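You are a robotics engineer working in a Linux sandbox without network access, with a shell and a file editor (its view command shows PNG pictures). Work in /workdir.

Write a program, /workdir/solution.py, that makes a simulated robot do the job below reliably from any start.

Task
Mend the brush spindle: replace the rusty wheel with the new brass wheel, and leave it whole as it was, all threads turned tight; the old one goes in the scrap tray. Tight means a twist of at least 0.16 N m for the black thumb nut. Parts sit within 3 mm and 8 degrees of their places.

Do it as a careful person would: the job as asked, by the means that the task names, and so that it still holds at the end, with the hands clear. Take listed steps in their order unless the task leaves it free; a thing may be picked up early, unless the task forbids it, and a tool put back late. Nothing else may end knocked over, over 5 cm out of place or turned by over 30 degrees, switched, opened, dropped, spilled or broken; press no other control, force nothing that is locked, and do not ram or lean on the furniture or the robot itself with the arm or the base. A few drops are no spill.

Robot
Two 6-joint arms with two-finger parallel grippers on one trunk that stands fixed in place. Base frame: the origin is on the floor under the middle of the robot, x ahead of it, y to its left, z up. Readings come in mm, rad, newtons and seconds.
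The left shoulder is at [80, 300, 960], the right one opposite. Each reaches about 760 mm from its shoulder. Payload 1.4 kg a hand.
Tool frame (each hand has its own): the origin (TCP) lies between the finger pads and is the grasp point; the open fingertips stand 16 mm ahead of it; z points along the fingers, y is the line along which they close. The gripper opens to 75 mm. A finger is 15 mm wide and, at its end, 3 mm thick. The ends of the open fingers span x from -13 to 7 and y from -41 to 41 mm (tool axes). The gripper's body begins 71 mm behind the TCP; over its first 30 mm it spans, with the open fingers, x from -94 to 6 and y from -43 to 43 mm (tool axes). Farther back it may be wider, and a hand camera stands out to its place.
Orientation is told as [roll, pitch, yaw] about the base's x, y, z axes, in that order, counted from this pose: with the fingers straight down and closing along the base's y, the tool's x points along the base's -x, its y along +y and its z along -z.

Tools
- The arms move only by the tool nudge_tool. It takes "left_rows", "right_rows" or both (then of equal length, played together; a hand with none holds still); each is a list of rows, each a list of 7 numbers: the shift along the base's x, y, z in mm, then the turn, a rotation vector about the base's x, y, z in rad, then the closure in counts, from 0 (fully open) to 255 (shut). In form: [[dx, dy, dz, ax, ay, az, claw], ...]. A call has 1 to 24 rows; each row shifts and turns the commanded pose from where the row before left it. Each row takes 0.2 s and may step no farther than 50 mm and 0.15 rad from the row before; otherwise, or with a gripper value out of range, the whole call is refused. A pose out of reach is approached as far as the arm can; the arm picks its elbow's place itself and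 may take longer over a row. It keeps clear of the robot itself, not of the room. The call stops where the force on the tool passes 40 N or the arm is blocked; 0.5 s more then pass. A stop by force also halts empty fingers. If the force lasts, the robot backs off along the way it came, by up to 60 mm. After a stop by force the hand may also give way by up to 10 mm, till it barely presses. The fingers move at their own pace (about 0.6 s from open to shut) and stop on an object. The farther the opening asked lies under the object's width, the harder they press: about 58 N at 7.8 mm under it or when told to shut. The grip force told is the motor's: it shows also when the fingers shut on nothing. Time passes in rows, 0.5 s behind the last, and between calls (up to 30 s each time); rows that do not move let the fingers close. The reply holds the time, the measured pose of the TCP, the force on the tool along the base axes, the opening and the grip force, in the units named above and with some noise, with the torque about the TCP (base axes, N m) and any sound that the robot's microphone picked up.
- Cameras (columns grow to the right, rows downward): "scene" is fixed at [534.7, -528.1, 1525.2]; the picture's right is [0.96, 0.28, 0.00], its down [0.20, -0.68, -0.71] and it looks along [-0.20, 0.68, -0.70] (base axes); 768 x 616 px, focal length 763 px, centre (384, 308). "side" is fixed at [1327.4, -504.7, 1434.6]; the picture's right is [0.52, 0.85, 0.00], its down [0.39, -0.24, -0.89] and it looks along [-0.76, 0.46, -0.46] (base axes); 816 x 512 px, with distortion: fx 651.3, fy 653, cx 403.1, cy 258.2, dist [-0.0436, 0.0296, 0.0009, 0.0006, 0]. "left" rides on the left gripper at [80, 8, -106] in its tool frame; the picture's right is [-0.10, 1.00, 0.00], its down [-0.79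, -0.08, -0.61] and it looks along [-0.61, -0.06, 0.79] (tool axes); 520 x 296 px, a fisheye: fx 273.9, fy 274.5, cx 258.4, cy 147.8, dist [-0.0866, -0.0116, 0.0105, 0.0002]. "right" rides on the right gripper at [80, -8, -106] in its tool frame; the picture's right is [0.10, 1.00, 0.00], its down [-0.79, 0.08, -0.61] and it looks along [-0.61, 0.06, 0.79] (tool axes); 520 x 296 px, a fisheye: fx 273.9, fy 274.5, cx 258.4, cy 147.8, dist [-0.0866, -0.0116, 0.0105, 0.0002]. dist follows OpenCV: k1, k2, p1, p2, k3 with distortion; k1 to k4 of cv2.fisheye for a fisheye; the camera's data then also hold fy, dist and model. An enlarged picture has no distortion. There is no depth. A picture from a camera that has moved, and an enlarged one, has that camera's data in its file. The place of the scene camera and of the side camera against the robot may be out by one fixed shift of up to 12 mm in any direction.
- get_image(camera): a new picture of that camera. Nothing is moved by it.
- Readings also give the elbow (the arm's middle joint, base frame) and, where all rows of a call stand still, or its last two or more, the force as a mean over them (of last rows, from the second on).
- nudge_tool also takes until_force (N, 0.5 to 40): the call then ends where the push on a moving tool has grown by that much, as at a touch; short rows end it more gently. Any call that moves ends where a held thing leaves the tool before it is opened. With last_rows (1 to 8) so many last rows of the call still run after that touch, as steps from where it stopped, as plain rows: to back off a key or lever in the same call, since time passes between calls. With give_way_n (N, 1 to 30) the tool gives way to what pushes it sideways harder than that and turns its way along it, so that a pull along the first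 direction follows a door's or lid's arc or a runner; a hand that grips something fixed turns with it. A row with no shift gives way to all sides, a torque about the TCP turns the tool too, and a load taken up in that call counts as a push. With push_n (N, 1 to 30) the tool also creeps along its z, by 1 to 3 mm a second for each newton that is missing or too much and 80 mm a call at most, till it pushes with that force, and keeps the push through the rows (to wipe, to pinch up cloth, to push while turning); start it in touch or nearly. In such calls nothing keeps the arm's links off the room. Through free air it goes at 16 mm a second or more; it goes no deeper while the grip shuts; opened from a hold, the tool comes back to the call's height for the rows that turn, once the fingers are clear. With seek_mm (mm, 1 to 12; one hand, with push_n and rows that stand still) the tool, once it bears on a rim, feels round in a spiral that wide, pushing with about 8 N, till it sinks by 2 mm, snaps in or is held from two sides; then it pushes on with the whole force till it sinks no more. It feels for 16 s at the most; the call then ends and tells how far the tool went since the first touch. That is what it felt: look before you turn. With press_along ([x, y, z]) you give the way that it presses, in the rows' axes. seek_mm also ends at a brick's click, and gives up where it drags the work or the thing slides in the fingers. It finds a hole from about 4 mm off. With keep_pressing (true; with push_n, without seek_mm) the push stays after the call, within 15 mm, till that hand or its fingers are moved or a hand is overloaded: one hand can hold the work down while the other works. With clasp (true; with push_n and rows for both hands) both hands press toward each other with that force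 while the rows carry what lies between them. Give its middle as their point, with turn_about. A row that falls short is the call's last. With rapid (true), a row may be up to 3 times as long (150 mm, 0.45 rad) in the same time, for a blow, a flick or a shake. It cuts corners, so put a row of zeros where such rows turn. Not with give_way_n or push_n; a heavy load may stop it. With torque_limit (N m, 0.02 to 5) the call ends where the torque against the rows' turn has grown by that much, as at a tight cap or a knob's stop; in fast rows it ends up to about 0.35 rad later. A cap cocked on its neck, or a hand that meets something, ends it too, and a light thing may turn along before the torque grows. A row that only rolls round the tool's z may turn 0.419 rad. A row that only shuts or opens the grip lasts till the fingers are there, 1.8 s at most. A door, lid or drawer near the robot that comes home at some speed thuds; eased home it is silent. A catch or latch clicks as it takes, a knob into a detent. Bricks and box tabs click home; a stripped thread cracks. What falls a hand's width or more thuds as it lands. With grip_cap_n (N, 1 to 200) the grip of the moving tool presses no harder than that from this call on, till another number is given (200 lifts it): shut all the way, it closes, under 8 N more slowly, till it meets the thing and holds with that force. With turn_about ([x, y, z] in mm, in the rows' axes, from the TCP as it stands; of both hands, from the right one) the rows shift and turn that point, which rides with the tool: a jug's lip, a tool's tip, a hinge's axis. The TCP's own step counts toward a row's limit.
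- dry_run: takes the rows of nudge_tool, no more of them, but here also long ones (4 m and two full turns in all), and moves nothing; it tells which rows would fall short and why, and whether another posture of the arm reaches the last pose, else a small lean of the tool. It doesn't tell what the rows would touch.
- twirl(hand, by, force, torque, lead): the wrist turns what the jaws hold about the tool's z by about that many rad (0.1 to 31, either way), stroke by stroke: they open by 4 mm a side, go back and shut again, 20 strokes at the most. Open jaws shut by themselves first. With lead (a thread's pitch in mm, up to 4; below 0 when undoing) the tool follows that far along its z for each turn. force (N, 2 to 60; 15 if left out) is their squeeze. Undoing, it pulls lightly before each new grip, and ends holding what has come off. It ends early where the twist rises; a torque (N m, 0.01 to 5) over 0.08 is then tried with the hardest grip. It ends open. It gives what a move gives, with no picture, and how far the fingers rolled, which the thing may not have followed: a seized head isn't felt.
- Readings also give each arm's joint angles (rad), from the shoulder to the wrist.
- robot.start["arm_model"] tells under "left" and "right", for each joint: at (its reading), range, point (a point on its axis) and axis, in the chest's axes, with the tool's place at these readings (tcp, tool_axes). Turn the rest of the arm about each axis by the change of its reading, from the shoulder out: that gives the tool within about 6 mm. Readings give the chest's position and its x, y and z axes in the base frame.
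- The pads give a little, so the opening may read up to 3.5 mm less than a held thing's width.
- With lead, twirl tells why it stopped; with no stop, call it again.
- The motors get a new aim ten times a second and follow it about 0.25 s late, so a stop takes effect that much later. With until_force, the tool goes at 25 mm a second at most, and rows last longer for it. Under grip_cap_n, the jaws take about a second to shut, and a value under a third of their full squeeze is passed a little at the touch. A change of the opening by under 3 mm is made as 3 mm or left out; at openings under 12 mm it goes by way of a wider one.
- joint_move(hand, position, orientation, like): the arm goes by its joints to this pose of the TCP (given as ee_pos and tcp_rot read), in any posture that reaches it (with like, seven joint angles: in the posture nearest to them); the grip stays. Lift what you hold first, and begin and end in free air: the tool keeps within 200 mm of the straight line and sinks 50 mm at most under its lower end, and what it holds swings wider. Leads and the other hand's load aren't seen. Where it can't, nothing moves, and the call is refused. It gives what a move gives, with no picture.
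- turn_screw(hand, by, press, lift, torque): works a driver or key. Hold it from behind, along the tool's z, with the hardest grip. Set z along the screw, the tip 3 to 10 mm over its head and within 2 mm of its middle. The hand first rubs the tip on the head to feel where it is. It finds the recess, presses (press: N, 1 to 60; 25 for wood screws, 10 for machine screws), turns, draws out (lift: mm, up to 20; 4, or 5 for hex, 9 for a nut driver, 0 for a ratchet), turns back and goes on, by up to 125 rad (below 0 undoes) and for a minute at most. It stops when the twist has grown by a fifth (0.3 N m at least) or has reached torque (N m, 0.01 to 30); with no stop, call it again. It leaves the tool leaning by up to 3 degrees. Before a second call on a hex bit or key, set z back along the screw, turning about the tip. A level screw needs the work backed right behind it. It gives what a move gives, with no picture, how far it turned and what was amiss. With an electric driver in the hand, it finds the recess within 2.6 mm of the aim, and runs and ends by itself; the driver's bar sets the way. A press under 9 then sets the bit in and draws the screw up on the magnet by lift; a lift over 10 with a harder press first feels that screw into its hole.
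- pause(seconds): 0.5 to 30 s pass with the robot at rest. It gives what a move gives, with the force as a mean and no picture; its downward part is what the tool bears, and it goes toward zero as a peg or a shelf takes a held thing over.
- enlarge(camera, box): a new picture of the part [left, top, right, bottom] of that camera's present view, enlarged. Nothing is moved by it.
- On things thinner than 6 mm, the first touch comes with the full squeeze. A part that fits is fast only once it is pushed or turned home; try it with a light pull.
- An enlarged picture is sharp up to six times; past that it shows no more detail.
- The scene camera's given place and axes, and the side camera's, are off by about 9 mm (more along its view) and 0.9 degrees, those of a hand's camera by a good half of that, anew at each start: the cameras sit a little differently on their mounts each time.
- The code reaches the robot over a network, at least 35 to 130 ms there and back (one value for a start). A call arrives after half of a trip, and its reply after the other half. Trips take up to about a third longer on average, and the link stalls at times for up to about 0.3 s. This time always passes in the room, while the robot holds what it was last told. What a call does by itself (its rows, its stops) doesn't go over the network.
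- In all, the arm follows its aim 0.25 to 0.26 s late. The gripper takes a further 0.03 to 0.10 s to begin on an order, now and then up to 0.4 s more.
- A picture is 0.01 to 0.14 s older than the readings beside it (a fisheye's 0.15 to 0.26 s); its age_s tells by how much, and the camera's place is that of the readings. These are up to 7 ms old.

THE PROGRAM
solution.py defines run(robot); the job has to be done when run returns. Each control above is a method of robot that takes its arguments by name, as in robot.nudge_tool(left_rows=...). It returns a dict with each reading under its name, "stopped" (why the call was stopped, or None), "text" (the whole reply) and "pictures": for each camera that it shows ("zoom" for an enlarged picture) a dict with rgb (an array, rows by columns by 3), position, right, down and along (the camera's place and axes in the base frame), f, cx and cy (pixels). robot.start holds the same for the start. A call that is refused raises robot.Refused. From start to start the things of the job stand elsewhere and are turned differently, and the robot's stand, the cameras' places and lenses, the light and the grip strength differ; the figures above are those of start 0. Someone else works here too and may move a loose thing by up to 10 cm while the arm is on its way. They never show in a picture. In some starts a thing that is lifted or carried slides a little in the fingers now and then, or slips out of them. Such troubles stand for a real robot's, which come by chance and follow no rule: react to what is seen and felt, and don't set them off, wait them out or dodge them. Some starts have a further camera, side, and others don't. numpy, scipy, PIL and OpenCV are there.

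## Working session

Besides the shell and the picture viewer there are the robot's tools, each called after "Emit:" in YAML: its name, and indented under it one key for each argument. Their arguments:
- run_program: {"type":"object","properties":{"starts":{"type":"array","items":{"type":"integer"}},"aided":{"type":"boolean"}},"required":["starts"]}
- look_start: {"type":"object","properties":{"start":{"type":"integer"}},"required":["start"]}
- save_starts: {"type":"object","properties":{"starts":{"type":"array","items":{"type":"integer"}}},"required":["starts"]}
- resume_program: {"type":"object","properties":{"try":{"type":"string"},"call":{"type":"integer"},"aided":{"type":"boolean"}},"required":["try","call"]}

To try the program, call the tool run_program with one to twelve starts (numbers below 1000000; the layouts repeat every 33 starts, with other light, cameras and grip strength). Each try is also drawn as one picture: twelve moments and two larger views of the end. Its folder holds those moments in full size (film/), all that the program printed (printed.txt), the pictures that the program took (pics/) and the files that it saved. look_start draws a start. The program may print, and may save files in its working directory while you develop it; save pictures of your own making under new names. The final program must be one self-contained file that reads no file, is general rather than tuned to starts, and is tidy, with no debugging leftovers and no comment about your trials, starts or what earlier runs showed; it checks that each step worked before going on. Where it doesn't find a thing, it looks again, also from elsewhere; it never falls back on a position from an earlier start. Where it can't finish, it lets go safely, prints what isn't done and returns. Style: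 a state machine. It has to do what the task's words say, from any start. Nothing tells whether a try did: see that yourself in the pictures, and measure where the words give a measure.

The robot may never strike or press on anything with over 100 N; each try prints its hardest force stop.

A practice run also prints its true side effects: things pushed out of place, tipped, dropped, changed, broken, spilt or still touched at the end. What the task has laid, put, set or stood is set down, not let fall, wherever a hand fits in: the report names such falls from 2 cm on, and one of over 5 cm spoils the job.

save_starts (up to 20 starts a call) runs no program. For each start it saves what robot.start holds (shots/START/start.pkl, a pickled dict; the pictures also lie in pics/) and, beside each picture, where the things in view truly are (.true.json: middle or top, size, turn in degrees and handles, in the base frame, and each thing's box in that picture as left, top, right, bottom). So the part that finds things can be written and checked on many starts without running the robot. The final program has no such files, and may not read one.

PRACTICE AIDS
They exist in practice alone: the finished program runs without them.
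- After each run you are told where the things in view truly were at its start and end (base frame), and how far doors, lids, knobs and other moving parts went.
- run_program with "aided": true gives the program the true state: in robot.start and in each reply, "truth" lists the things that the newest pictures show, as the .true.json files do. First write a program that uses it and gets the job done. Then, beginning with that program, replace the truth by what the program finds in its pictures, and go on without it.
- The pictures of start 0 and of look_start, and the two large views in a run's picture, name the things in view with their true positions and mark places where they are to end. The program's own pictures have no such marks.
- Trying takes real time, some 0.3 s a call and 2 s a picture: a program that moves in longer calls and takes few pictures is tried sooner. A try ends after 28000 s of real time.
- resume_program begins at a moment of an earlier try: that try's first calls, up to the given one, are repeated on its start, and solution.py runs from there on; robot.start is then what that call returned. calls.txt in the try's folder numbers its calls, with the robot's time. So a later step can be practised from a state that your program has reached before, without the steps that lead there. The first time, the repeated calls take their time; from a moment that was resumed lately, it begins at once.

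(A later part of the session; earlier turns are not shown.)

View /workdir/runs/030_start103/film.png

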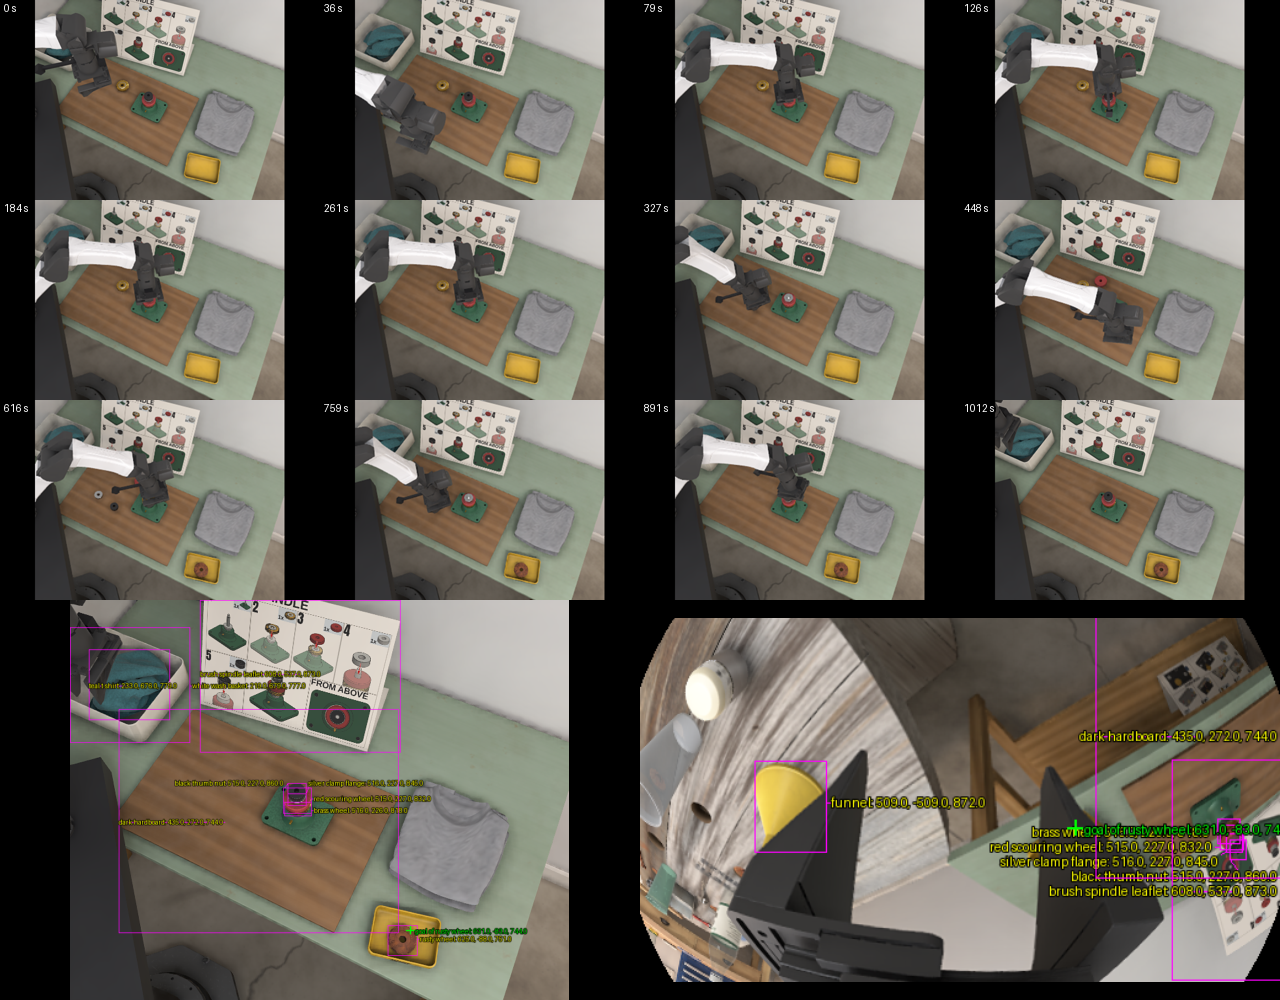

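```bash
cd /workdir; cat solution.py | sed -n 1,560p
```

```text
"""Mends the brush spindle: the rusty wheel goes into the scrap tray, the brass wheel takes its place.

Each arm first learns its own errors from pictures of the spindle's base plate. The left hand
unscrews the thumb nut and sets nut, flange, red wheel and rusty wheel down on the board; the
right hand lays the rusty wheel in the tray; the left hand threads brass wheel, red wheel and
flange onto the shaft and screws the nut down tight. Job, at the end, is the state machine.
Lengths are in mm, angles in rad, forces in N and twists in N m.
"""
import contextlib
import functools
import itertools

import cv2
import numpy as np
from scipy import ndimage
from scipy.optimize import least_squares
from scipy.spatial.transform import Rotation

UP = np.array([0.0, 0.0, 1.0])
FINGERS_DOWN = np.diag([-1.0, 1.0, -1.0])


# ---------------------------------------------------------------- geometry

def rotation(vector):
    """Matrix of a rotation vector."""
    return cv2.Rodrigues(np.asarray(vector, float))[0]


def turn_of(matrix):
    """Rotation vector of a matrix."""
    return Rotation.from_matrix(matrix).as_rotvec()


def unit(vectors):
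    return vectors / np.maximum(np.linalg.norm(vectors, axis=-1, keepdims=True), 1e-9)


def flat_distance(a, b):
    """Distance between places, heights left out."""
    return np.linalg.norm(np.asarray(a)[..., :2] - np.asarray(b)[..., :2], axis=-1)


def circle(radius, height, count=36):
    angle = np.linspace(0, 2 * np.pi, count, endpoint=False)
    return np.c_[radius * np.cos(angle), radius * np.sin(angle), np.full(count, float(height))]


class Pose:
    """A place p (mm) and axes R; poses chain with @."""

    def __init__(self, p=(0, 0, 0), R=None):
        self.p = np.array(p, float)
        self.R = np.eye(3) if R is None else np.array(R, float)

    def __matmul__(self, other):
        return Pose(self.p + self.R @ other.p, self.R @ other.R)

    def inverse(self):
        return Pose(-self.R.T @ self.p, self.R.T)

    def apply(self, points):
        return np.asarray(points, float) @ self.R.T + self.p

    def shifted(self, shift):
        return Pose(self.p + shift, self.R)

    def changed(self, step):
        """Shifted by step[:3] and turned about its own place by step[3:]."""
        return Pose(self.p + step[:3], rotation(step[3:]) @ self.R)

    def step_to(self, other):
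        return np.r_[other.p - self.p, turn_of(other.R @ self.R.T)]

    @property
    def yaw(self):
        return np.arctan2(self.R[1, 0], self.R[0, 0])

    @property
    def lean(self):
        """Angle between its z axis and the upright."""
        return np.arccos(np.clip(self.R[2, 2], -1, 1))


def righting(axis):
    """The shortest turn that stands an axis upright."""
    return rotation(unit(np.cross(axis, UP)) * np.arccos(np.clip(axis[2], -1, 1)))


def hand_axes(yaw, tilt):
    """Tool axes with the fingers tilted out from straight down toward the heading yaw."""
    return rotation([0, 0, yaw]) @ rotation([0, -tilt, 0]) @ FINGERS_DOWN


def line(start, goal, pace):
    """Tool poses after start up to goal, at most pace mm apart."""
    first, last = (Rotation.from_matrix(pose.R @ FINGERS_DOWN).as_euler('ZYX') for pose in (start, goal))
    turn = last - first
    count = int(max(np.linalg.norm(goal.p - start.p) / pace, np.linalg.norm(turn) / 0.14)) + 1
    return [Pose(start.p + k * (goal.p - start.p), Rotation.from_euler('ZYX', first + k * turn).as_matrix() @ FINGERS_DOWN)
            for k in np.arange(1, count + 1) / count]


# ---------------------------------------------------------------- pictures

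def camera_pose(picture):
    u, _, v = np.linalg.svd(np.c_[picture['right'], picture['down'], picture['along']])
    return Pose(picture['position'], u @ v)


class View:
    """A picture together with the pose of the camera that took it."""

    def __init__(self, picture, pose=None):
        self.lens = picture
        self.pose = pose or camera_pose(picture)
        self.size = np.array(picture['rgb'].shape[1::-1])

    def rgb(self):
        return cv2.GaussianBlur(self.lens['rgb'].astype(np.float32), (0, 0), 0.8)

    def hues(self):
        """Red and blue against green as log ratios, which shade leaves alone."""
        logs = np.log(self.rgb + 6)
        return logs[..., 0] - logs[..., 1], logs[..., 2] - logs[..., 1]

    def project(self, points):
        x, y, z = np.moveaxis((np.asarray(points, float) - self.pose.p) @ self.pose.R, -1, 0)
        lens, k = self.lens, self.lens.get('dist')
        if lens.get('model') == 'fisheye':
            r = np.maximum(np.hypot(x, y), 1e-9)
            t = np.minimum(np.arctan2(r, z), 1.5)
            gain = t * np.polyval([k[3], k[2], k[1], k[0], 1], t * t) / r
        else:
            gain = 1 / np.maximum(z, 1e-3)
            if k is not None:
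                gain = gain * np.polyval([k[1], k[0], 1], np.minimum((x * x + y * y) * gain ** 2, 2))
        return np.stack([lens['cx'] + lens['f'] * x * gain,
                         lens['cy'] + lens.get('fy', lens['f']) * y * gain], -1)

    def rays(self, pixels):
        lens, k = self.lens, self.lens.get('dist')
        xy = (np.asarray(pixels, float) - [lens['cx'], lens['cy']]) / [lens['f'], lens.get('fy', lens['f'])]
        if k is not None:
            fisheye = lens.get('model') == 'fisheye'
            bend = [k[3], k[2], k[1], k[0], 1] if fisheye else [k[1], k[0], 1]
            r = t = np.maximum(np.linalg.norm(xy, axis=-1, keepdims=True), 1e-9)
            for _ in range(8):
                t = r / np.polyval(bend, t * t)
            xy = xy / r * (np.tan(np.minimum(t, 1.5)) if fisheye else t)
        return unit(np.concatenate([xy, np.ones_like(xy[..., :1])], -1)) @ self.pose.R.T

    def at_height(self, pixels, z):
        """Where the pixels' rays meet the level plane z."""
        rays = self.rays(pixels)
        return self.pose.p + rays * (z - self.pose.p[2]) / np.minimum(rays[..., 2:], -1e-3)

    def shows(self, pixels, margin=4):
        return ((pixels > margin) & (pixels < self.size - 1 - margin)).all(-1)

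    def scale(self, point):
        """Pixels per mm at a point."""
        offset = point - self.pose.p
        fisheye = self.lens.get('model') == 'fisheye'
        return self.lens['f'] / max(np.linalg.norm(offset) if fisheye else offset @ self.pose.R[:, 2], 1)


def sample(image, pixels):
    return ndimage.map_coordinates(image, [pixels[..., 1], pixels[..., 0]], order=1, mode='nearest')


def blobs(mask, least):
    """Pixel lists (column, row) of the mask's connected patches."""
    count, labels, stats, _ = cv2.connectedComponentsWithStats(mask.astype(np.uint8))
    return [np.argwhere(labels == i)[:, ::-1] for i in range(1, count) if stats[i, cv2.CC_STAT_AREA] >= least]


# ---------------------------------------------------------------- fitting edges

BRIGHTER = np.array([0.4, 0.6, 0.0])
REDDER = np.array([1.0, -1.0, 0.0])
BLUER = np.array([-0.5, -0.5, 1.0])
PALER = np.array([0.2, 0.3, 0.5])


class Edges:
    """Points on a body's edges, each with its direction, its outward side and the
    mix of colours that rises outward there (either way, where signed is false)."""

    def __init__(self):
        self.parts = []

    def add(self, points, along, outward, mix, least, signed=True):
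        n = len(points)
        self.parts.append([points] + [np.broadcast_to(v, (n, 3)) for v in (along, outward, mix)]
                          + [np.full(n, v) for v in (least, signed, len(self.parts))])

    def add_ring(self, centre, radius, mix, least, count):
        radial = circle(1, 0, count)
        self.add(centre + radius * radial, np.cross(UP, radial), radial, mix, least)

    def add_outline(self, eye, corners, pick, mix, least, signed=True):
        """The outline of a turned shape, from its (radius, height) corners: pick is
        np.argmax for its outside and np.argmin for a bore."""
        corners, radial = np.array(corners, float), circle(1, 0, 48)
        slant = -(radial @ eye) / (eye[2] - corners[0, 1])
        chosen = corners[pick(corners[:, 0] + corners[:, 1] * slant[:, None], axis=1)]
        self.add(radial * chosen[:, :1] + UP * chosen[:, 1:], np.cross(UP, radial), radial, mix, least, signed)

    def add_line(self, start, end, outward, mix, least, count):
        start, end = np.asarray(start, float), np.asarray(end, float)
        self.add(np.linspace(start, end, count), unit(end - start), outward, mix, least)

    def arrays(self):
        return [np.concatenate(column) for column in zip(*self.parts)]


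class Matches:
    """A body's visible edge points and where one view really shows them."""

    def __init__(self, view, edges, pose, reach, hidden=None):
        points, along, outward, mix, least, signed, group = edges.arrays()
        pixels = view.project(pose.apply(points))
        tangent = unit(view.project(pose.apply(points + 0.1 * along)) - pixels)
        normal = np.c_[-tangent[:, 1], tangent[:, 0]]
        side = ((view.project(pose.apply(points + 0.1 * outward)) - pixels) * normal).sum(1)
        normal *= np.where(side < 0, -1, 1)[:, None]
        keep = view.shows(pixels)
        if hidden is not None:
            keep &= ~hidden(view, pose.apply(points))
        width = max(reach * view.scale(pose.apply(points.mean(0))), 2.0)
        steps = np.arange(-width - 1.5, width + 1.6, 0.5)
        spots = (pixels[keep, None, None] + steps[:, None, None] * normal[keep, None, None]
                 + np.array([-1.5, 0, 1.5])[:, None] * tangent[keep, None, None])
        profile = sum(sample(view.rgb[..., c], spots).mean(2) * mix[keep, c, None] for c in range(3))
        slope = profile[:, 4:] - profile[:, :-4]
        slope = np.where(signed[keep, None], slope, abs(slope))
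        steps = steps[2:-2]
        best = np.clip((slope * np.exp(-0.5 * (steps / width) ** 2)).argmax(1), 2, len(steps) - 3)
        row = np.arange(len(best))
        best += np.stack([slope[row, best + k] for k in (-1, 0, 1)], 1).argmax(1) - 1
        before, peak, after = (slope[row, best + k] for k in (-1, 0, 1))
        fraction = np.clip((before - after) / np.minimum(before - 2 * peak + after, -1e-6), -2, 2)
        found = (peak > least[keep]) & (peak >= before) & (peak >= after)
        self.view, self.visible = view, group[keep]
        self.points, self.normal, self.group = points[keep][found], normal[keep][found], group[keep][found]
        self.pixels = pixels[keep][found] + (steps[best] + fraction / 4)[found, None] * self.normal

    def misses(self, pose):
        return ((self.view.project(pose.apply(self.points)) - self.pixels) * self.normal).sum(1)


class Fit:
    """A body's pose drawn onto the edges in some views.

    model(view, pose) gives the Edges; spread is how far the guess may be out (three
    shifts in mm, three turns in rad); reaches are the ever narrower searches in mm."""

    def __init__(self, views, model, guess, spread, reaches, hidden=None, tolerance=0.25):
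        spread = np.maximum(np.asarray(spread, float), 1e-6)
        probe = np.diag([0.01] * 3 + [1e-4] * 3)
        pose = guess
        for reach in reaches:
            self.matches = [Matches(view, model(view, pose), pose, reach, hidden) for view in views]
            scale = np.concatenate([np.full(len(m.points), m.view.scale(pose.p)) for m in self.matches])
            for width in np.maximum(np.array([0.6, 0.4, 0.25, 0.15, 0.15]) * reach, 0.4 * tolerance):
                miss = self.misses(pose) / scale
                slopes = np.stack([(self.misses(pose.changed(d)) / scale - miss) / d.sum() for d in probe], 1)
                weight = 1 / (1 + (miss / width) ** 2) ** 2 / (3 * width) ** 2
                normal = slopes.T @ (slopes * weight[:, None]) + np.diag(spread ** -2)
                pull = slopes.T @ (weight * miss) + guess.step_to(pose) / spread ** 2
                pose = pose.changed(-np.linalg.solve(normal, pull))
        good = abs(self.misses(pose)) < np.maximum(tolerance * scale, 0.8)
        self.pose = pose
        self.hits = np.concatenate([m.group for m in self.matches])[good]
        self.visible = np.concatenate([m.visible for m in self.matches])
        self.count = len(self.hits)
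        self.share = self.count / max(len(self.visible), 1)

    def found(self, edge):
        """How many points of one edge were matched."""
        return int((self.hits == edge).sum())

    def misses(self, pose):
        return np.concatenate([m.misses(pose) for m in self.matches])


def behind_discs(view, points, pose, discs):
    """Which points are hidden by a turned body, given as (height, radius) discs."""
    back = pose.inverse()
    eye, points = back.apply(view.pose.p), back.apply(points)
    hidden = np.zeros(len(points), bool)
    for height, radius in discs:
        way = (height - points[:, 2]) / (eye[2] - points[:, 2])
        hidden |= (way > 0) & (way < 1) & (flat_distance(points + (eye - points) * way[:, None], [0, 0]) < radius)
    return hidden


# ---------------------------------------------------------------- the spindle

PLATE_TOP = 11.5
PLATE_HALF = np.array([68.0, 50.0])
PLATE_HOLES = np.array([[x * 56.08, y * 38.06, PLATE_TOP] for x, y in ((1, 1), (1, -1), (-1, -1), (-1, 1))])
PLATE_HOLE_RADIUS = 4.42
SHAFT_TOP = 110.0
STACK_TOP = 120.0
STACK_DISCS = [(12, 37), (30, 31), (50, 27), (63, 30), (76, 30), (89, 30), (102, 20), (119, 19)]


def plate_edges(view, pose):
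    """The four bolt holes and those sides of the plate that stand against the board."""
    eye = pose.inverse().apply(view.pose.p)
    edges = Edges()
    for hole in PLATE_HOLES:
        edges.add_ring(hole, PLATE_HOLE_RADIUS, BRIGHTER, 7, 24)
    for axis, sign in itertools.product((0, 1), (1, -1)):
        if sign * eye[axis] < PLATE_HALF[axis]:
            outward, along = sign * np.eye(3)[axis], np.eye(3)[1 - axis] * (PLATE_HALF[1 - axis] - 15)
            middle = outward * PLATE_HALF[axis] + UP * PLATE_TOP
            edges.add_line(middle - along, middle + along, outward, REDDER, 6, 25)
    return edges


def fit_plate(view, guess, spread, reaches, hidden=None):
    def covered(view, points):
        by_stack = behind_discs(view, points, guess, STACK_DISCS)
        return by_stack if hidden is None else by_stack | hidden(view, points)
    return Fit([view], plate_edges, guess, spread, reaches, covered)


def plate_green(view):
    red, blue = view.hues()
    return (red < -0.19) & (blue < -0.05)


def plate_patches(view):
    """Green patches that border on wood, the likeliest first."""
    red, blue = view.hues()
    wood = (red > 0.1) & (red < 0.5) & (blue < -0.15) & (blue > -0.55)
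    green = cv2.morphologyEx(plate_green(view).astype(np.uint8), cv2.MORPH_OPEN, np.ones((3, 3)))
    rated = []
    for patch in blobs(green, 150):
        mask = np.zeros_like(green)
        mask[patch[:, 1], patch[:, 0]] = 1
        rim = cv2.dilate(mask, np.ones((15, 15))) > cv2.dilate(mask, np.ones((7, 7)))
        if wood[rim].mean() > 0.15:
            rated.append((wood[rim].mean() * np.sqrt(len(patch)), patch))
    return [patch for _, patch in sorted(rated, key=lambda entry: -entry[0])]


def hole_spots(view, radius):
    """Middles of dark ovals of about that many pixels' radius that lie in green."""
    level, green = view.rgb[..., 1], plate_green(view).astype(np.float32)
    size = int(3.2 * radius) | 1
    around = cv2.morphologyEx(level, cv2.MORPH_CLOSE, cv2.getStructuringElement(cv2.MORPH_ELLIPSE, (size, size)))
    rated = []
    for patch in blobs(level < 0.72 * around, 0.6 * radius ** 2):
        axes = 2 * np.sqrt(np.maximum(np.linalg.eigvalsh(np.cov(patch.T)), 1e-6))
        in_green = sample(green, patch.mean(0) + circle(1.5 * axes[1], 0)[:, :2]).mean()
        full = len(patch) / (np.pi * axes.prod())
        if axes[0] > 0.35 * axes[1] and axes[1] < 1.9 * radius and in_green > 0.6 and full > 0.8:
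            rated.append((in_green * full, patch.mean(0)))
    return np.array([spot for _, spot in sorted(rated, key=lambda entry: -entry[0])[:6]])


def search_plate(view, scale, hidden=None):
    """The spindle's fit in a view whose own pose is only roughly known, or None."""
    spots = hole_spots(view, PLATE_HOLE_RADIUS * scale)
    green = plate_green(view).astype(np.float32)
    rim = circle(1, 0, 60)
    rim = rim / abs(rim[:, :2] / PLATE_HALF).max(1, keepdims=True)
    guesses = []
    for (i, j), (a, b) in itertools.product(itertools.permutations(range(len(spots)), 2),
                                            ((0, 1), (0, 3), (0, 2), (1, 3))):
        ends = view.at_height(spots[[i, j]], view.pose.p[2] - 1) - view.pose.p
        seen, known = ends[1] - ends[0], PLATE_HOLES[b] - PLATE_HOLES[a]
        R = rotation(UP * (np.arctan2(seen[1], seen[0]) - np.arctan2(known[1], known[0])))
        pose = Pose(view.pose.p + ends[0] * np.linalg.norm(known) / np.linalg.norm(seen) - R @ PLATE_HOLES[a], R)
        inside, outside = (sample(green, view.project(pose.apply(k * rim + UP * PLATE_TOP))).mean()
                           for k in (0.88, 1.2))
        guesses.append((inside - outside, pose))
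    spread = np.array([30, 30, 30, 0.06, 0.06, 0.2])
    for _, pose in sorted(guesses, key=lambda entry: -entry[0])[:3]:
        gaps = np.linalg.norm(view.project(pose.apply(PLATE_HOLES))[:, None] - spots, axis=2)
        paired = gaps.min(1) < 14 * scale

        def misses(step):
            pixels = view.project(pose.changed(step).apply(PLATE_HOLES[paired]))
            return np.r_[(pixels - spots[gaps.argmin(1)[paired]]).ravel(), step / spread]

        start = pose.changed(least_squares(misses, np.zeros(6), x_scale=spread).x)
        fit = fit_plate(view, start, spread, (4, 2, 1, 0.7), hidden)
        if fit.share > 0.55 and fit.count >= 65:
            return fit
    return None


# ---------------------------------------------------------------- the loose things

# Hues as View.hues gives them, less the hue of the board's wood.
WOOD, RED, RUST, GOLD, GREY, GREEN, TABLE = range(7)
HUES = np.array([(0, 0), (0.52, 0.28), (0.22, -0.06), (-0.02, -0.48), (-0.24, 0.27), (-0.63, 0.05), (-0.33, 0.14)])
TRAY_HALF = np.array([65.0, 48.0])
TRAY_FLOOR, TRAY_FOOT, TRAY_RIM = -5.0, -2.0, 13.0
TRAY_RANGE = 490


class Part:
    """A ring of the stack. Its origin lies in its lower face; seat is that face's height on the spindle.

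    Outside the radius hub both its faces have its tint."""

    def __init__(self, name, radius, height, seat, tint, bore, rim=None, hub=8.5):
        self.name, self.radius, self.height, self.seat, self.tint = name, radius, height, seat, tint
        self.bore, self.rim, self.hub = bore, rim, hub
        self.bore_radius = min(r for r, _ in bore)
        self.discs = [(0, radius + 2), (height / 2, radius + 2), (height, radius + 2)]

    def edges(self, view, pose):
        eye = pose.inverse().apply(view.pose.p)
        edges = Edges()
        edges.add_outline(eye, self.bore, np.argmin, BRIGHTER, 3)
        if self.rim:
            edges.add_outline(eye, self.rim[0], np.argmax, *self.rim[1:])
        return edges

    def outline(self, margin):
        return np.vstack([circle(self.radius + margin, z, 12) for z in (0, self.height)])


WHEEL_BORE = [(6.65, 13.5), (7.1, 14)]
RUSTY_WHEEL = Part('rusty wheel', 27.5, 14, 62, RUST, WHEEL_BORE)
BRASS_WHEEL = Part('brass wheel', 27.5, 14, 62, GOLD, WHEEL_BORE, ([(14.0, 14)], BLUER, 5), 17)
RED_WHEEL = Part('red wheel', 28, 14, 76, RED, WHEEL_BORE, ([(26, 14), (28, 12), (28, 2), (26, 0)], -REDDER, 8))
FLANGE = Part('flange', 18, 12, 90, GREY, [(6.6, 11.5), (7.1, 12)], ([(17.3, 12), (18, 11.3)], PALER, 6, False))
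NUT = Part('nut', 16.7, 18, 102, GREY, [(5.32, 18)], ([(16.3, 18), (16.7, 17), (16.7, 1), (16.3, 0)], PALER, 6, False))
PITCH = 1.5
# How many of a bore's 48 edge points show where it is partly, and where it is wholly seen.
PART_BORE, WHOLE_BORE = 28, 40


class Plan:
    """A view redrawn as seen from above, on a square of a level plane."""

    def __init__(self, view, centre, half, cell, hidden):
        self.cell = cell
        self.steps = np.arange(-(half // cell), half // cell + 1) * cell
        self.points = centre + np.stack(np.meshgrid(self.steps, self.steps, [0.0], indexing='ij'), -1)[:, :, 0]
        flat = self.points.reshape(-1, 3)
        pixels = view.project(flat)
        steep = flat_distance(flat, view.pose.p) < 3 * (view.pose.p[2] - centre[2])
        self.seen = (view.shows(pixels, 1) & steep & ~hidden(view, flat)).reshape(self.points.shape[:2])
        self.logs = np.log(np.stack([sample(view.rgb[..., c], pixels) for c in range(3)], -1) + 6
                           ).reshape(self.points.shape)

    def tints(self, wood):
        """The nearest of HUES for each cell; -1 where it is not seen."""
        hue = self.logs[..., [0, 2]] - self.logs[..., 1:2] - wood
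        return np.where(self.seen, ((hue[..., None, :] - HUES) ** 2).sum(-1).argmin(-1), -1)

    def mean(self, values, inner, outer):
        """For each cell, the mean of the values in a ring about it."""
        steps = self.steps[abs(self.steps) <= outer]
        radius = np.hypot(*np.meshgrid(steps, steps))
        ring = ((radius >= inner) & (radius <= outer)).astype(np.float32)
        return cv2.filter2D(values.astype(np.float32), -1, ring / ring.sum(), borderType=cv2.BORDER_REPLICATE)


def part_spots(plan, wood, part):
    """Places of the part, by a dark bore in a face of its colour, in a plan at its top's height."""
    tints, level, bore = plan.tints(wood), plan.logs.mean(-1), part.bore_radius
    like = tints == part.tint
    dark = plan.mean(level, bore + 1, bore + 4) - plan.mean(level, 0, bore - 1)
    face = plan.mean(like, part.hub, part.radius - 3)
    alone = plan.mean(like, part.radius + 10, part.radius + 16) < 0.6
    score = face * np.tanh(np.maximum(dark, 0)) * ((face > 0.5) & alone & (plan.mean(plan.seen, 0, bore + 3) > 0.9))
    peaks = (score > 0.08) & (score == ndimage.maximum_filter(score, int(16 / plan.cell)))
    return plan.points[peaks][np.argsort(-score[peaks])][:4] - UP * part.height


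def fit_part(view, part, guess, spread, hidden):
    """The part's fit near a guess, or None where its bore does not show there."""
    fit = Fit([view], part.edges, guess, spread, (2.5, 1.5, 0.8, 0.5), hidden, 0.4)
    backed = part.rim is None or fit.found(1) >= 10 or (part.tint == GOLD and fit.found(0) >= WHOLE_BORE)
    return fit if fit.found(0) >= PART_BORE and backed else None


def fit_lying(view, part, spot, hidden):
    """The fit of a part that shows at a spot: flat there, else higher, lower or leaning; or None."""
    flat = fit_part(view, part, Pose(spot), [3, 3, 0.5, 0.005, 0.005, 0], hidden)
    if flat and flat.share > 0.75:
        return flat
    top = spot + UP * part.height
    sight = (view.pose.p - top) / (view.pose.p - top)[2]

    def best(starts):
        fits = [fit_part(view, part, start, [3, 3, 3, 0.2, 0.2, 0], hidden) for start in starts]
        return max(filter(None, fits), key=lambda fit: fit.count, default=None)

    askew = best(Pose(top + sight * 5 + unit(sight - UP) * ahead, rotation(lean)) @ Pose(-UP * part.height)
                 for ahead in (-5, -2, 1) for lean in [np.zeros(3), *circle(0.35, 0, 6)])
    askew = askew and best(askew.pose.shifted(sight * rise) for rise in (0, -4, 4, -8, 8, -13))
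    better = askew and askew.found(0) >= WHOLE_BORE and (flat is None or askew.count > 1.3 * flat.count)
    return askew if better else flat


def filled(mask):
    """The convex hulls of a mask's larger patches."""
    hulls = np.zeros(mask.shape, np.uint8)
    for patch in blobs(ndimage.binary_opening(mask), 100):
        cv2.fillConvexPoly(hulls, cv2.convexHull(patch.astype(np.int32)), 1)
    return hulls > 0


def tray_place(view, centre, wood, hidden):
    """The middle of the tray's floor, if it stands within TRAY_RANGE of a point on the board; else None."""
    plans = [Plan(view, centre + UP * z, TRAY_RANGE + 100, 3, hidden) for z in (TRAY_FOOT, TRAY_RIM)]
    yellow = np.array([filled(plan.tints(wood) == GOLD) for plan in plans])
    inside, outside = yellow.all(0), (~yellow & [plan.seen for plan in plans]).any(0)
    near = flat_distance(plans[0].points, centre) < TRAY_RANGE
    steps = plans[0].steps[abs(plans[0].steps) <= 105]
    best, place = 0.4, None
    for yaw in np.arange(0, np.pi, np.pi / 24):
        beyond = (abs(np.stack(np.meshgrid(steps, steps), -1) @ rotation(UP * yaw)[:2, :2]) - TRAY_HALF + 2).max(-1)
        shape = ((beyond < 0) * 1.0 - ((beyond > 0) & (beyond < 20))) / (beyond < 0).sum()
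        score = near * (cv2.filter2D(inside.astype(np.float32), -1, shape)
                        - cv2.filter2D(outside.astype(np.float32), -1, np.maximum(shape, 0)))
        if score.max() > best:
            best, place = score.max(), plans[0].points.reshape(-1, 3)[score.argmax()]
    return None if place is None else place + UP * (TRAY_FLOOR - TRAY_FOOT)


# ---------------------------------------------------------------- the arms

JOINTS = [0, 1, 3, 4, 5, 6]
FULL_OPENING = 75.0
FINGERTIP = np.array([0.4, 0.0, 16.0])
FINGERTIP_HALF = 5.3
# A finger's outline as the hand camera sees it; y counts from its pad.
FINGER_LINES = [((-3.0, 0.06, 16), (4.0, 0.06, 16), -1),
                ((-8.16, -0.06, 12), (-21.98, 0.23, -3), -1),
                ((6.34, 3.24, 13), (6.37, 5.89, -2), 1)]
# A finger's sections: z, how far it reaches toward -x, its thickness.
FINGER_SECTIONS = [(16.5, -5.5, 3.5), (-4, -24, 7), (-30, -46, 19), (-55, -80, 31), (-71, -94, 36)]


class Setback(Exception):
    """A step did not work out; the job goes on from what is then seen."""


class OutOfReach(Setback):
    """The arm cannot get at a place."""


class Chain:
    """An arm's joints as robot.start describes them."""

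    def __init__(self, start, side):
        model, chest = start['arm_model'][side], np.array(start['chest position'], float)
```

```bash
cd /workdir; sed -n 560,1080p solution.py
```

```text
        model, chest = start['arm_model'][side], np.array(start['chest position'], float)
        self.at = np.array(model['at'])[JOINTS]
        self.low, self.high = np.array(model['range'])[JOINTS].T
        self.points = np.array(model['point'])[JOINTS] + chest
        self.axes = unit(np.array(model['axis'], float)[JOINTS])
        u, _, v = np.linalg.svd(np.array(model['tool_axes']).T)
        self.tool = Pose(model['tcp'] + chest, u @ v)
        self.shoulder = np.r_[self.points[0, :2], chest[2]]

    def links(self, angles):
        R, shift, points, axes = np.eye(3), np.zeros(3), [], []
        for point, axis, change in zip(self.points, self.axes, angles - self.at):
            points.append(R @ point + shift)
            axes.append(R @ axis)
            R = R @ rotation(axis * change)
            shift = points[-1] - R @ point
        return Pose(shift, R) @ self.tool, np.array(points), np.array(axes)

    def pose(self, angles):
        return self.links(angles)[0]

    def heading(self, place):
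        """Direction from the shoulder to a place."""
        return np.arctan2(*(place - self.shoulder)[1::-1])

    def solve(self, goal, seed=None):
        """Joint angles for a pose, their ranges aside; None where it lies too far."""
        if seed is None:
            seed = [self.heading(goal.p) * self.axes[0, 2], 0.6, 1.4, 1.0, np.pi / 2, 0]
        angles, weights = np.array(seed, float), np.array([1, 1, 1, 200, 200, 200])
        for _ in range(40):
            pose, points, axes = self.links(angles)
            miss = pose.step_to(goal) * weights
            if np.linalg.norm(miss) < 0.02:
                return angles
            slopes = np.vstack([np.cross(axes, pose.p - points).T, 200 * axes.T])
            step = slopes.T @ np.linalg.solve(slopes @ slopes.T + 9 * np.eye(6), miss)
            angles += step * min(1, 0.5 / abs(step).max())
            angles[2] = max(angles[2], 0.1)
        return None


class Arm:
    """One arm, moved by true poses: it learns its joints' offsets and its camera's seat."""

    def __init__(self, robot, side):
        self.robot, self.side = robot, side
        self.chain = Chain(robot.start, side)
        self.offsets = np.zeros(6)
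        self.lens = robot.start['pictures'][side]
        self.note(robot.start)
        self.told_mount = self.mount = self.reading.inverse() @ camera_pose(self.lens)
        self.aim = self.reading
        self.claw = 0
        self.aim_known = True
        self.drag = 3.0
        self.finger_matches = []

    def note(self, reply):
        side = self.side
        axes = Rotation.from_euler('xyz', reply[side + '_tcp_rot']).as_matrix() @ FINGERS_DOWN
        self.reading = Pose(reply[side + '_ee_pos'], axes)
        read = np.array(reply[side + '_joint angles'])[JOINTS]
        solved = self.chain.solve(self.reading, read)
        self.angles = read if solved is None else solved
        self.opening = reply[side + '_opening']
        self.twist = reply[side + '_moment'][2]

    @property
    def pose(self):
        return self.chain.pose(self.angles + self.offsets)

    @property
    def tip(self):
        return self.pose.apply(FINGERTIP)

    @property
    def lag(self):
        """How far the tool stands above its command."""
        return self.reading.p[2] - self.aim.p[2]

    def room(self, goal):
        """How far (rad) the joints stay from their ends, and the elbow from straight, at a pose."""
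        angles = self.chain.solve(goal)
        if angles is None:
            return -1.0
        angles = angles - self.offsets
        return min((angles - self.chain.low).min(), (self.chain.high - angles).min(), angles[2] - 0.4)

    def reaches(self, *goals):
        """Whether these poses are within the joints' ranges and clear of the robot itself."""
        if min(map(self.room, goals)) < 0.05:
            return False
        aims = [self.aim] + [self.chain.pose(self.chain.solve(goal) - self.offsets) for goal in goals]
        rows = [[*map(float, a.step_to(b)), self.claw] for a, b in zip(aims, aims[1:])]
        return not self.falls_short(rows)

    def falls_short(self, rows):
        return bool(self.robot.dry_run(**{self.side + '_rows': rows}).get(self.side + ' hand would fall short'))

    # ---- moving

    def send(self, aims, **options):
        """Drives the motors through these read poses, one a row."""
        for first in range(0, len(aims), 24):
            rows = []
            for aim in aims[first:first + 24]:
                rows.append([*map(float, self.aim.step_to(aim)), self.claw])
                self.aim = aim
            reply = self.robot.nudge_tool(**{self.side + '_rows': rows}, **options)
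            self.note(reply)
            cut_short = any(key.startswith(self.side + ' hand out of reach') for key in reply)
            behind = np.linalg.norm(self.aim.p - self.reading.p) > 30
            self.aim_known &= not (cut_short or reply['stopped'])
            if reply['stopped'] or (cut_short and behind):
                self.aim = self.reading
            if reply['stopped'] or behind:
                raise Setback('the %s arm stopped short: %s' % (self.side, reply['stopped'] or 'it is held up'))

    def take_aim(self):
        """A stop or a row cut short leaves the commanded pose uncertain; a move by the joints sets it anew."""
        if not self.aim_known:
            angles = Rotation.from_matrix(self.aim.R @ FINGERS_DOWN).as_euler('xyz')
            with contextlib.suppress(self.robot.Refused):
                self.note(self.robot.joint_move(hand=self.side, position=self.aim.p.tolist(),
                                                orientation=angles.tolist(), like=np.insert(self.angles, 2, 0).tolist()))
                self.aim_known = True

    def follow(self, path):
        """Moves through true poses, easy on the shoulder and the elbow, and comes to rest."""
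        aims, last, angles = [], self.aim, self.angles + self.offsets
        for pose in path:
            before, angles = angles, self.chain.solve(pose, angles)
            if angles is None:
                raise Setback('the %s arm does not reach' % self.side)
            aim = self.chain.pose(angles - self.offsets)
            step = last.step_to(aim)
            count = int(max(np.linalg.norm(step[:3]) / 48, np.linalg.norm(step[3:]) / 0.147,
                            abs(angles - before)[:3].max() / 0.13)) + 1
            aims += [last.changed(step * (k + 1) / count) for k in range(count)]
            last = aim
        self.send(aims + [last] * (3 if flat_distance(last.p, self.aim.p) > 50 else 1))

    def go(self, *goals, pace=30):
        """Moves along straight lines, pace mm a row."""
        corners = (self.pose,) + goals
        self.follow([pose for start, goal in zip(corners, goals) for pose in line(start, goal, pace)])

    def settle(self, goal, sideways=0.6, upright=1.5):
        """Works the sticking joints onto a pose in free air."""
        for attempt in range(12):
            miss, ease = self.pose.step_to(goal), 1 + max(attempt - 5, 0) / 6
            if np.linalg.norm(miss[:2]) < sideways * ease and abs(miss[2]) < upright * ease:
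                return
            self.send([self.aim.changed(0.6 * miss)])

    def lower(self, goal, play=0.0):
        """Sinks onto a pose, steering back where it strays more than play from the upright through it.

        Ends, barely pressing, where something holds the tool up; gives the height that is left."""
        drags, usual = [], np.clip(self.drag, self.lag - 0.5, self.lag + 9)
        for _ in range(90):
            miss, lag, height = self.pose.step_to(goal), self.lag, self.reading.p[2]
            if miss[2] > -0.6:
                break
            drag = max(drags[-6:] + [usual] * (len(drags) < 3))
            if lag > drag + 6:
                self.aim_known &= not self.falls_short([[0, 0, -5, 0, 0, 0, self.claw]])
                self.send([self.aim.shifted(UP * (lag - drag))])
                break
            steer = 0.6 * unit(miss[:2]) * max(np.linalg.norm(miss[:2]) - play, 0) * (lag < drag + 3)
            sink = np.clip(-0.5 * miss[2], 1.5, 3.0)
            self.send([self.aim.changed(np.r_[steer, -sink, 0.4 * miss[3:]])])
            if height - self.reading.p[2] > 1.2:
                drags.append(min(lag, usual + 7))
        if len(drags) >= 3:
            self.drag = max(drags[-6:])
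        return -miss[2]

    def grip(self, opening, **options):
        self.claw = int(round(255 * (1 - np.clip(opening / FULL_OPENING, 0, 1))))
        self.send([self.aim], **options)

    # ---- seeing

    def look(self, points=None, margin=6):
        """A picture from the hand camera; given points, enlarged on them."""
        view = View(self.lens, self.pose @ self.mount)
        if points is None:
            return View(self.robot.get_image(camera=self.side)['pictures'][self.side], view.pose)
        return enlarged(self.robot, self.side, view, view.project(points), margin)

    def finger_points(self, opening):
        """Corners of both fingers' sections in the tool frame."""
        return np.array([[[[x, side * y, z] for x in (7.5, back) for y in (opening / 2, opening / 2 + thick)]
                          for z, back, thick in FINGER_SECTIONS] for side in (1, -1)])

    def behind_fingers(self, view, points):
        """Which points the fingers, as they are now, hide from the hand camera."""
        mask = np.zeros(view.size[::-1], np.uint8)
        for finger in view.project(self.pose.apply(self.finger_points(self.opening))):
            for near, far in zip(finger, finger[1:]):
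                corners = np.clip(np.vstack([near, far]), -5000, 5000).astype(np.int32)
                cv2.fillConvexPoly(mask, cv2.convexHull(corners), 1)
        return sample(cv2.dilate(mask, np.ones((7, 7))), view.project(points)) > 0

    # ---- calibration

    def measure_fingers(self):
        """Finds the camera's seat from the fingers' outlines, if they show."""
        pad, tool = self.opening / 2, self.pose
        edges = Edges()
        for side, (start, end, outward) in itertools.product((1, -1), FINGER_LINES):
            mirror = np.array([1, side, 1])
            edges.add_line(np.add(start, [0, pad, 0]) * mirror, np.add(end, [0, pad, 0]) * mirror,
                           [0, side * outward, 0], BRIGHTER, 8, 14)
        view = self.look(tool.apply(edges.arrays()[0]), 22)
        fits = [Fit([view], lambda *_: edges, tool.shifted(tool.R @ [x, y, 0]), [6, 6, 6, 0.01, 0.01, 0.01],
                    (6, 3, 1.5, 0.7)) for x, y in ((0, 0), (7, 0), (-7, 0), (0, 6), (0, -6))]
        fit = max(fits, key=lambda fit: fit.count)
        if fit.share > 0.6 and min(fit.found(2), fit.found(5)) >= 5:
            self.mount = fit.pose.inverse() @ view.pose
            fit.matches[0].view = View(view.lens, Pose())
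            self.finger_matches.append(fit.matches[0])

    def calibrate(self, sightings, spindle):
        """Fits the joints' offsets and the camera's seat to sightings of the upright spindle.

        A sighting is the joint angles and the spindle's pose against the camera. Those that
        disagree with the rest are struck from the list. Gives the spindle's pose."""
        spread = np.array([0.035] * 6 + [4, 4, 4, 0.007, 0.007, 0.007] + [60, 60, 60, 1])
        middle = Pose(UP * 70)

        def unpack(x):
            place = Pose(spindle.p + x[12:15], rotation(UP * (spindle.yaw + x[15])))
            return x[:6], self.told_mount.changed(x[6:12]), place

        def strains(x):
            offsets, mount, place = unpack(x)
            return np.array([(self.chain.pose(angles + offsets) @ mount @ seen @ middle).step_to(place @ middle)
                             / [0.7, 0.7, 0.5, 0.003, 0.003, 0.003] for angles, seen in sightings])

        def misses(x):
            camera = unpack(x)[1].inverse()
            return np.concatenate([strains(x).ravel(), x / spread] + [m.misses(camera) / 2 for m in self.finger_matches])

        first = np.r_[self.offsets, self.told_mount.step_to(self.mount), np.zeros(4)]
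        x = least_squares(misses, first, loss='soft_l1', f_scale=2, x_scale=spread).x
        worst = abs(strains(x)).max(1)
        if worst.max() > 4.5 and len(sightings) > 1:
            del sightings[worst.argmax() if len(sightings) > 2 else 0]
            return self.calibrate(sightings, spindle)
        self.offsets, self.mount, place = unpack(x)
        return place


def enlarged(robot, camera, view, pixels, margin):
    """The enlarged part of a camera's view that holds these pixels."""
    low = np.clip(pixels.reshape(-1, 2).min(0) - margin, 0, view.size - 16)
    high = np.clip(pixels.reshape(-1, 2).max(0) + margin, low + 16, view.size)
    reply = robot.enlarge(camera=camera, box=[int(v) for v in (*low, *high)])
    return View(reply['pictures']['zoom'], view.pose)


# ---------------------------------------------------------------- what a hand can do

# Past SEEING_TILT the hand camera sees what lies between the fingers nearly edge-on.
LEAST_TILT, SEEING_TILT, MOST_TILT = 0.26, 0.55, 0.76
# Heights of the fingertips over the bench; and how far under it a command runs before the touch is felt.
HOVER, TRAVEL, OVERRUN = 42.0, 145.0, 16.0
CARRY_GRIP = 40
# Turn from the heading, slant of the sight line, height of the fingertips.
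SPINDLE_VIEWS = [(0, 0.6, 190), (0.7, 0.62, 170), (-0.7, 0.62, 170), (0, 0.85, 160), (1.2, 0.6, 155),
                 (-1.2, 0.6, 155), (0.3, 0.7, 210), (-0.35, 0.75, 160), (0.35, 0.75, 160)]
# Turn from the heading to the spindle, distance from the shoulder.
LOOKOUTS = [(0, 360), (0.6, 310), (-0.55, 400), (-0.1, 270), (-0.3, 520), (0.45, 480), (-1.0, 330)]


def hand_at(point, yaw, tilt):
    """The tool pose that brings the middle between the fingertips to a point."""
    axes = hand_axes(yaw, tilt)
    return Pose(point - axes @ FINGERTIP, axes)


class Hand(Arm):
    """An arm together with what it has seen of the bench, all in its own frame."""

    def __init__(self, robot, side):
        super().__init__(robot, side)
        self.spindle = self.bench = self.wood = None
        self.places = {}
        self.held = self.hold = None

    @property
    def tilt(self):
        return np.arccos(-self.pose.R[2, 2])

    def hidden(self, view, points):
        """Which points the fingers and their load hide."""
        hidden = self.behind_fingers(view, points)
        return hidden | behind_discs(view, points, self.pose @ self.hold, self.held.discs) if self.held else hidden

    def covered(self, view, points):
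        """Which points the hand or the spindle hides."""
        return self.hidden(view, points) | behind_discs(view, points, self.spindle, STACK_DISCS)

    # ---- ways and stances

    def clearance(self, pose, opening, others=()):
        """The least gap between the hand, with its load, and the spindle or the other parts."""
        corners = self.finger_points(opening)
        shares = np.linspace(0, 1, 4)[:, None, None, None, None]
        sections = corners[..., :2, :] + shares * (corners[..., 2:, :] - corners[..., :2, :])
        points = [sections, (sections[:, :, 1:] + sections[:, :, :-1]) / 2,
                  [[x, y, -71] for x in np.linspace(-94, 6, 6) for y in (-20, 0, 20)],
                  self.mount.p + circle(20, 0, 8), self.mount.p * [0.5, 1, 1], self.mount.p + [10, 0, 15]]
        if self.held:
            points.append(self.hold.apply(self.held.outline(0)))
        points = pose.apply(np.vstack([np.reshape(group, (-1, 3)) for group in points]))
        local = self.spindle.inverse().apply(points)
        gaps = [(np.linalg.norm(np.maximum(abs(local[:, :2]) - PLATE_HALF, 0), axis=1), local[:, 2] - PLATE_TOP)]
        gaps += [(flat_distance(local, [0, 0]) - radius, local[:, 2] - top) for top, radius in STACK_DISCS]
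        gaps += [(flat_distance(points, self.places[part]) - part.radius, local[:, 2] - part.height)
                 for part in others]
        return min(np.hypot(np.maximum(aside, 0), np.maximum(above, 0)).min() for aside, above in gaps)

    def raised(self, pose, height):
        """The pose with its fingertips at least that high, leaning out where the reach asks for it."""
        pose = pose.shifted(UP * max(self.bench + height - pose.apply(FINGERTIP)[2], 0))
        tip = pose.apply(FINGERTIP)
        across = rotation(UP * self.chain.heading(tip))[:, 1]
        leaning = (rotation(-lean * across) @ pose.R for lean in np.arange(0, 0.6, 0.05))
        poses = (Pose(tip - axes @ FINGERTIP, axes) for axes in leaning)
        return next((pose for pose in poses if self.room(pose) > 0), pose)

    def travel(self, goal):
        """Goes up, across as low as the spindle allows, and down."""
        for height in (HOVER, 75, 110, TRAVEL):
            start, end = self.raised(self.pose, height), self.raised(goal, height)
            if min(self.clearance(pose, self.opening) for pose in [start] + line(start, end, 15)) > 20:
                break
        if start.p[2] > self.pose.p[2] + 5:
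            self.go(start, pace=10)
        self.take_aim()
        self.go(end, goal)

    def retire(self):
        """Draws back to its shoulder, out of the other hand's way."""
        heading = 0.9 if self.side == 'left' else 0.0
        home = Pose(self.chain.shoulder + rotation(UP * heading) @ [220, 0, 40], hand_axes(heading, 0.1))
        self.go(home) if self.bench is None else self.travel(home)

    def least_tilt(self, *points):
        """How far the fingers must tilt outward for their tips to reach these points."""
        for tilt in np.arange(LEAST_TILT, MOST_TILT + 0.2, 0.05):
            if min(self.room(hand_at(point, self.chain.heading(point), tilt)) for point in points) > 0.07:
                return tilt
        raise OutOfReach('the %s arm does not reach that far' % self.side)

    def stance(self, place, opening, tilt, part=None, axis=UP):
        """A tool pose at a place on the bench: in reach, clear of all else, closing square to the part's axis."""
        others = [other for other in self.places if other is not part]
        ways = sorted(itertools.product(np.arange(min(tilt, MOST_TILT), MOST_TILT + 0.01, 0.1), np.arange(-4, 5) * 0.4),
                      key=lambda way: 3 * way[0] + abs(way[1]))
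        poses = [hand_at(place + UP * 2, self.chain.heading(place) + turn, tilt) for tilt, turn in ways]
        clear = {pose: sum(min(self.clearance(pose.shifted(UP * lift), opening, others), 10) for lift in (0, 22))
                 - 50 * max(abs(pose.R[:, 1] @ axis) - 0.05, 0) for pose in poses}
        for pose, depth in sorted(itertools.product(poses, (OVERRUN, 2)), key=lambda way: -clear[way[0]] - way[1] / 4):
            if self.reaches(pose.shifted(UP * HOVER), pose.shifted(-UP * depth)):
                return pose
        raise OutOfReach('the %s hand finds no stance' % self.side)

    def viewpoint(self, point, turn=0.0, slant=0.6, height=TRAVEL + 10):
        """A pose in reach from which the camera sees a point short of the fingers, or None."""
        ways = sorted(itertools.product(np.arange(0.3, 1.2, 0.06), (0, 0.6, -0.6, 1.2, -1.2)),
                      key=lambda way: abs(way[0] - slant) + abs(way[1]) / 2)
        for slant, swing in ways:
            yaw = self.chain.heading(point) + turn + swing
            pose = hand_at(point + UP * height, yaw, max(slant - 0.36, 0))
            eye, ahead = (pose @ self.mount).p - point, rotation(UP * yaw)[:, 0]
            pose = pose.shifted(-ahead * (eye[2] * np.tan(slant) + eye @ ahead))
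            if flat_distance(pose.p, self.chain.shoulder) > 170 and self.reaches(pose):
                return pose
        return None

    def lookouts(self, near=None):
        """Moves to one place after another to search from, and gives the view from each."""
        wishes = [] if near is None else [(near, 0, 0.55, 170)]
        for turn, distance in LOOKOUTS:
            way = rotation(UP * (self.chain.heading(self.spindle.p) + turn))[:, 0]
            wishes.append((self.chain.shoulder * [1, 1, 0] + way * distance + UP * self.bench, 0, 0.5, 235))
        wishes += [(self.spindle.p, turn, 0.45, 200) for turn in (1.3, -1.3)]
        for wish in wishes:
            pose = self.viewpoint(*wish)
            if pose:
                self.travel(pose)
                yield self.look()

    # ---- the spindle

    def adopt_spindle(self, pose):
        """Takes a fit of the spindle as upright through the shaft's top, with the least turn."""
        yaw = pose.yaw if self.spindle is None else self.spindle.yaw + (
            (pose.yaw - self.spindle.yaw + np.pi / 2) % np.pi - np.pi / 2)
        self.spindle = Pose(pose.apply(UP * SHAFT_TOP) - UP * SHAFT_TOP, rotation(UP * yaw))

    def spot_spindle(self):
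        """Searches the hand camera's and the fixed cameras' whole views for the spindle."""
        fixed = [name for name in ('scene', 'side') if name in self.robot.start['pictures']]
        for heading in (None, 0, -0.5, 0.5, -1.0, 1.0):
            if heading is not None:
                self.go(Pose(self.chain.shoulder + rotation(UP * heading) @ [250, 0, 60], hand_axes(heading, 0.2)))
            for camera in [self.side] + fixed:
                view = self.look() if camera == self.side else View(
                    self.robot.get_image(camera=camera)['pictures'][camera])
                for patch in plate_patches(view)[:2]:
                    zoom = enlarged(self.robot, camera, view, patch, np.ptp(patch, axis=0).max() / 4)
                    span = np.ptp(zoom.project(view.pose.p + view.rays(patch)), axis=0).max()
                    fit = search_plate(zoom, span / np.linalg.norm(1.8 * PLATE_HALF))
                    if fit:
                        return self.adopt_spindle(fit.pose)
        raise Setback('the spindle is not in sight')

    def sight_spindle(self, *wish):
        """Views the whole plate from a viewpoint; gives the view and the plate's pose in it, or None."""
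        pose = self.viewpoint(self.spindle.p, *wish)
        if pose is None:
            return None
        self.go(pose) if self.bench is None else self.travel(pose)
        view = self.look(self.spindle.apply(np.vstack([PLATE_HOLES * [1.35, 1.5, 1], circle(20, STACK_TOP)])), 8)
        fit = fit_plate(view, self.spindle, [4, 4, 4, 0.02, 0.02, 0.02], (4, 2, 1, 0.7), self.hidden)
        if fit.share < 0.7 or fit.count < 65:
            fit = search_plate(view, view.scale(self.spindle.p), self.hidden)
        if fit is None:
            self.spot_spindle()
            return None
        flipped = np.cos(fit.pose.yaw - self.spindle.yaw) < 0
        self.adopt_spindle(fit.pose)
        return view, fit.pose @ Pose(R=rotation(UP * np.pi * flipped))

    def learn(self, count):
        """Views the spindle from several sides, and so learns its place and the arm's own errors."""
        sightings = []
        self.grip(FULL_OPENING)
        for wish in SPINDLE_VIEWS * 2:
            sighted = self.sight_spindle(*wish)
            if sighted is None:
                continue
            view, pose = sighted
            logs = Plan(view, pose.p, 120, 3, self.covered)
            hues = (logs.logs[..., [0, 2]] - logs.logs[..., 1:2])[logs.seen]
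            self.wood = np.median(hues[(hues[:, 0] > 0.08) & (hues[:, 0] < 0.45)], axis=0)
            sightings.append((self.angles, view.pose.inverse() @ pose))
            if len(self.finger_matches) < 2:
                self.measure_fingers()
            self.spindle = self.calibrate(sightings, pose)
            if len(sightings) >= count and self.finger_matches:
                self.bench = self.spindle.p[2]
                return
        raise Setback('the %s arm cannot measure the spindle' % self.side)

    def refind_spindle(self):
        """Takes a fresh look at the spindle from afar; gives the view."""
        for wish in SPINDLE_VIEWS:
            sighted = self.sight_spindle(*wish)
            if sighted:
                return sighted[0]
        raise Setback('the spindle is not in sight')

    def track_spindle(self):
        """Corrects the spindle's place from right above it; gives the view."""
        view = self.look(self.spindle.apply(np.vstack([PLATE_HOLES * [1.2, 1.3, 1], circle(22, STACK_TOP + 8)])))
        fit = fit_plate(view, self.spindle, [3, 3, 2, 0.01, 0.01, 0.03], (4, 2, 1, 0.7), self.hidden)
        if fit.share < 0.6 or fit.count < 25:
            raise Setback('the spindle is not where it was')
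        self.adopt_spindle(fit.pose)
        return view

    def height_on_shaft(self, view, part):
        """The height of the part's lower face, where it is the topmost on the shaft; else None."""
        if part is NUT:
            fits = [fit_part(view, NUT, self.spindle.shifted(UP * height), [0.6, 0.6, 4, 0.002, 0.002, 0], self.hidden)
                    for height in (102, 105, 108, 111)]
            fit = max(fits, key=lambda fit: fit.count if fit else 0)
            return fit and fit.pose.p[2] - self.spindle.p[2]
        shaft = [(height, 8) for height in range(62, 112, 4)]
        heights, shares = np.arange(SHAFT_TOP + 2, part.seat - 3, -2), []
        for height in heights:
            plan = Plan(view, self.spindle.p + UP * (height + part.height), part.radius, 1.5,
                        lambda view, points: self.hidden(view, points) | behind_discs(view, points, self.spindle, shaft))
            radius = flat_distance(plan.points, self.spindle.p)
            face = plan.seen & (radius > part.hub) & (radius < part.radius - 3)
            shares.append((plan.tints(self.wood)[face] == part.tint).sum() / max(face.sum(), 50))
        height = heights[np.argmax(shares > np.max(shares) - 0.1)]
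        if max(shares) < 0.55:
            return None
        return part.seat if height < part.seat + 10 else height - 5

    # ---- loose parts

    def sight_part(self, part, place):
        """The pose of a part that lies near a place, from an enlarged picture, or None."""
        view = self.look(place + part.outline(14))
        plan = Plan(view, place + UP * part.height, part.radius + 30, 1, self.covered)
        for spot in part_spots(plan, self.wood, part)[:2]:
            fit = fit_lying(view, part, spot, self.behind_fingers)
            if fit:
                return fit.pose
        return None

    def spot_part(self, part, view):
        """Looks for a part in a wide view and notes its place; gives its pose, or None."""
        centre = view.pose.p * [1, 1, 0] + UP * (self.bench + part.height)
        for spot in part_spots(Plan(view, centre, 450, 1.5, self.covered), self.wood, part)[:3]:
            taken = [flat_distance(spot, place) < 15 for other, place in self.places.items() if other is not part]
            pose = None if any(taken) and part.tint != GREY else self.sight_part(part, spot)
            if pose:
                self.places[part] = pose.p * [1, 1, 0] + UP * self.bench
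                return pose
        return None
```

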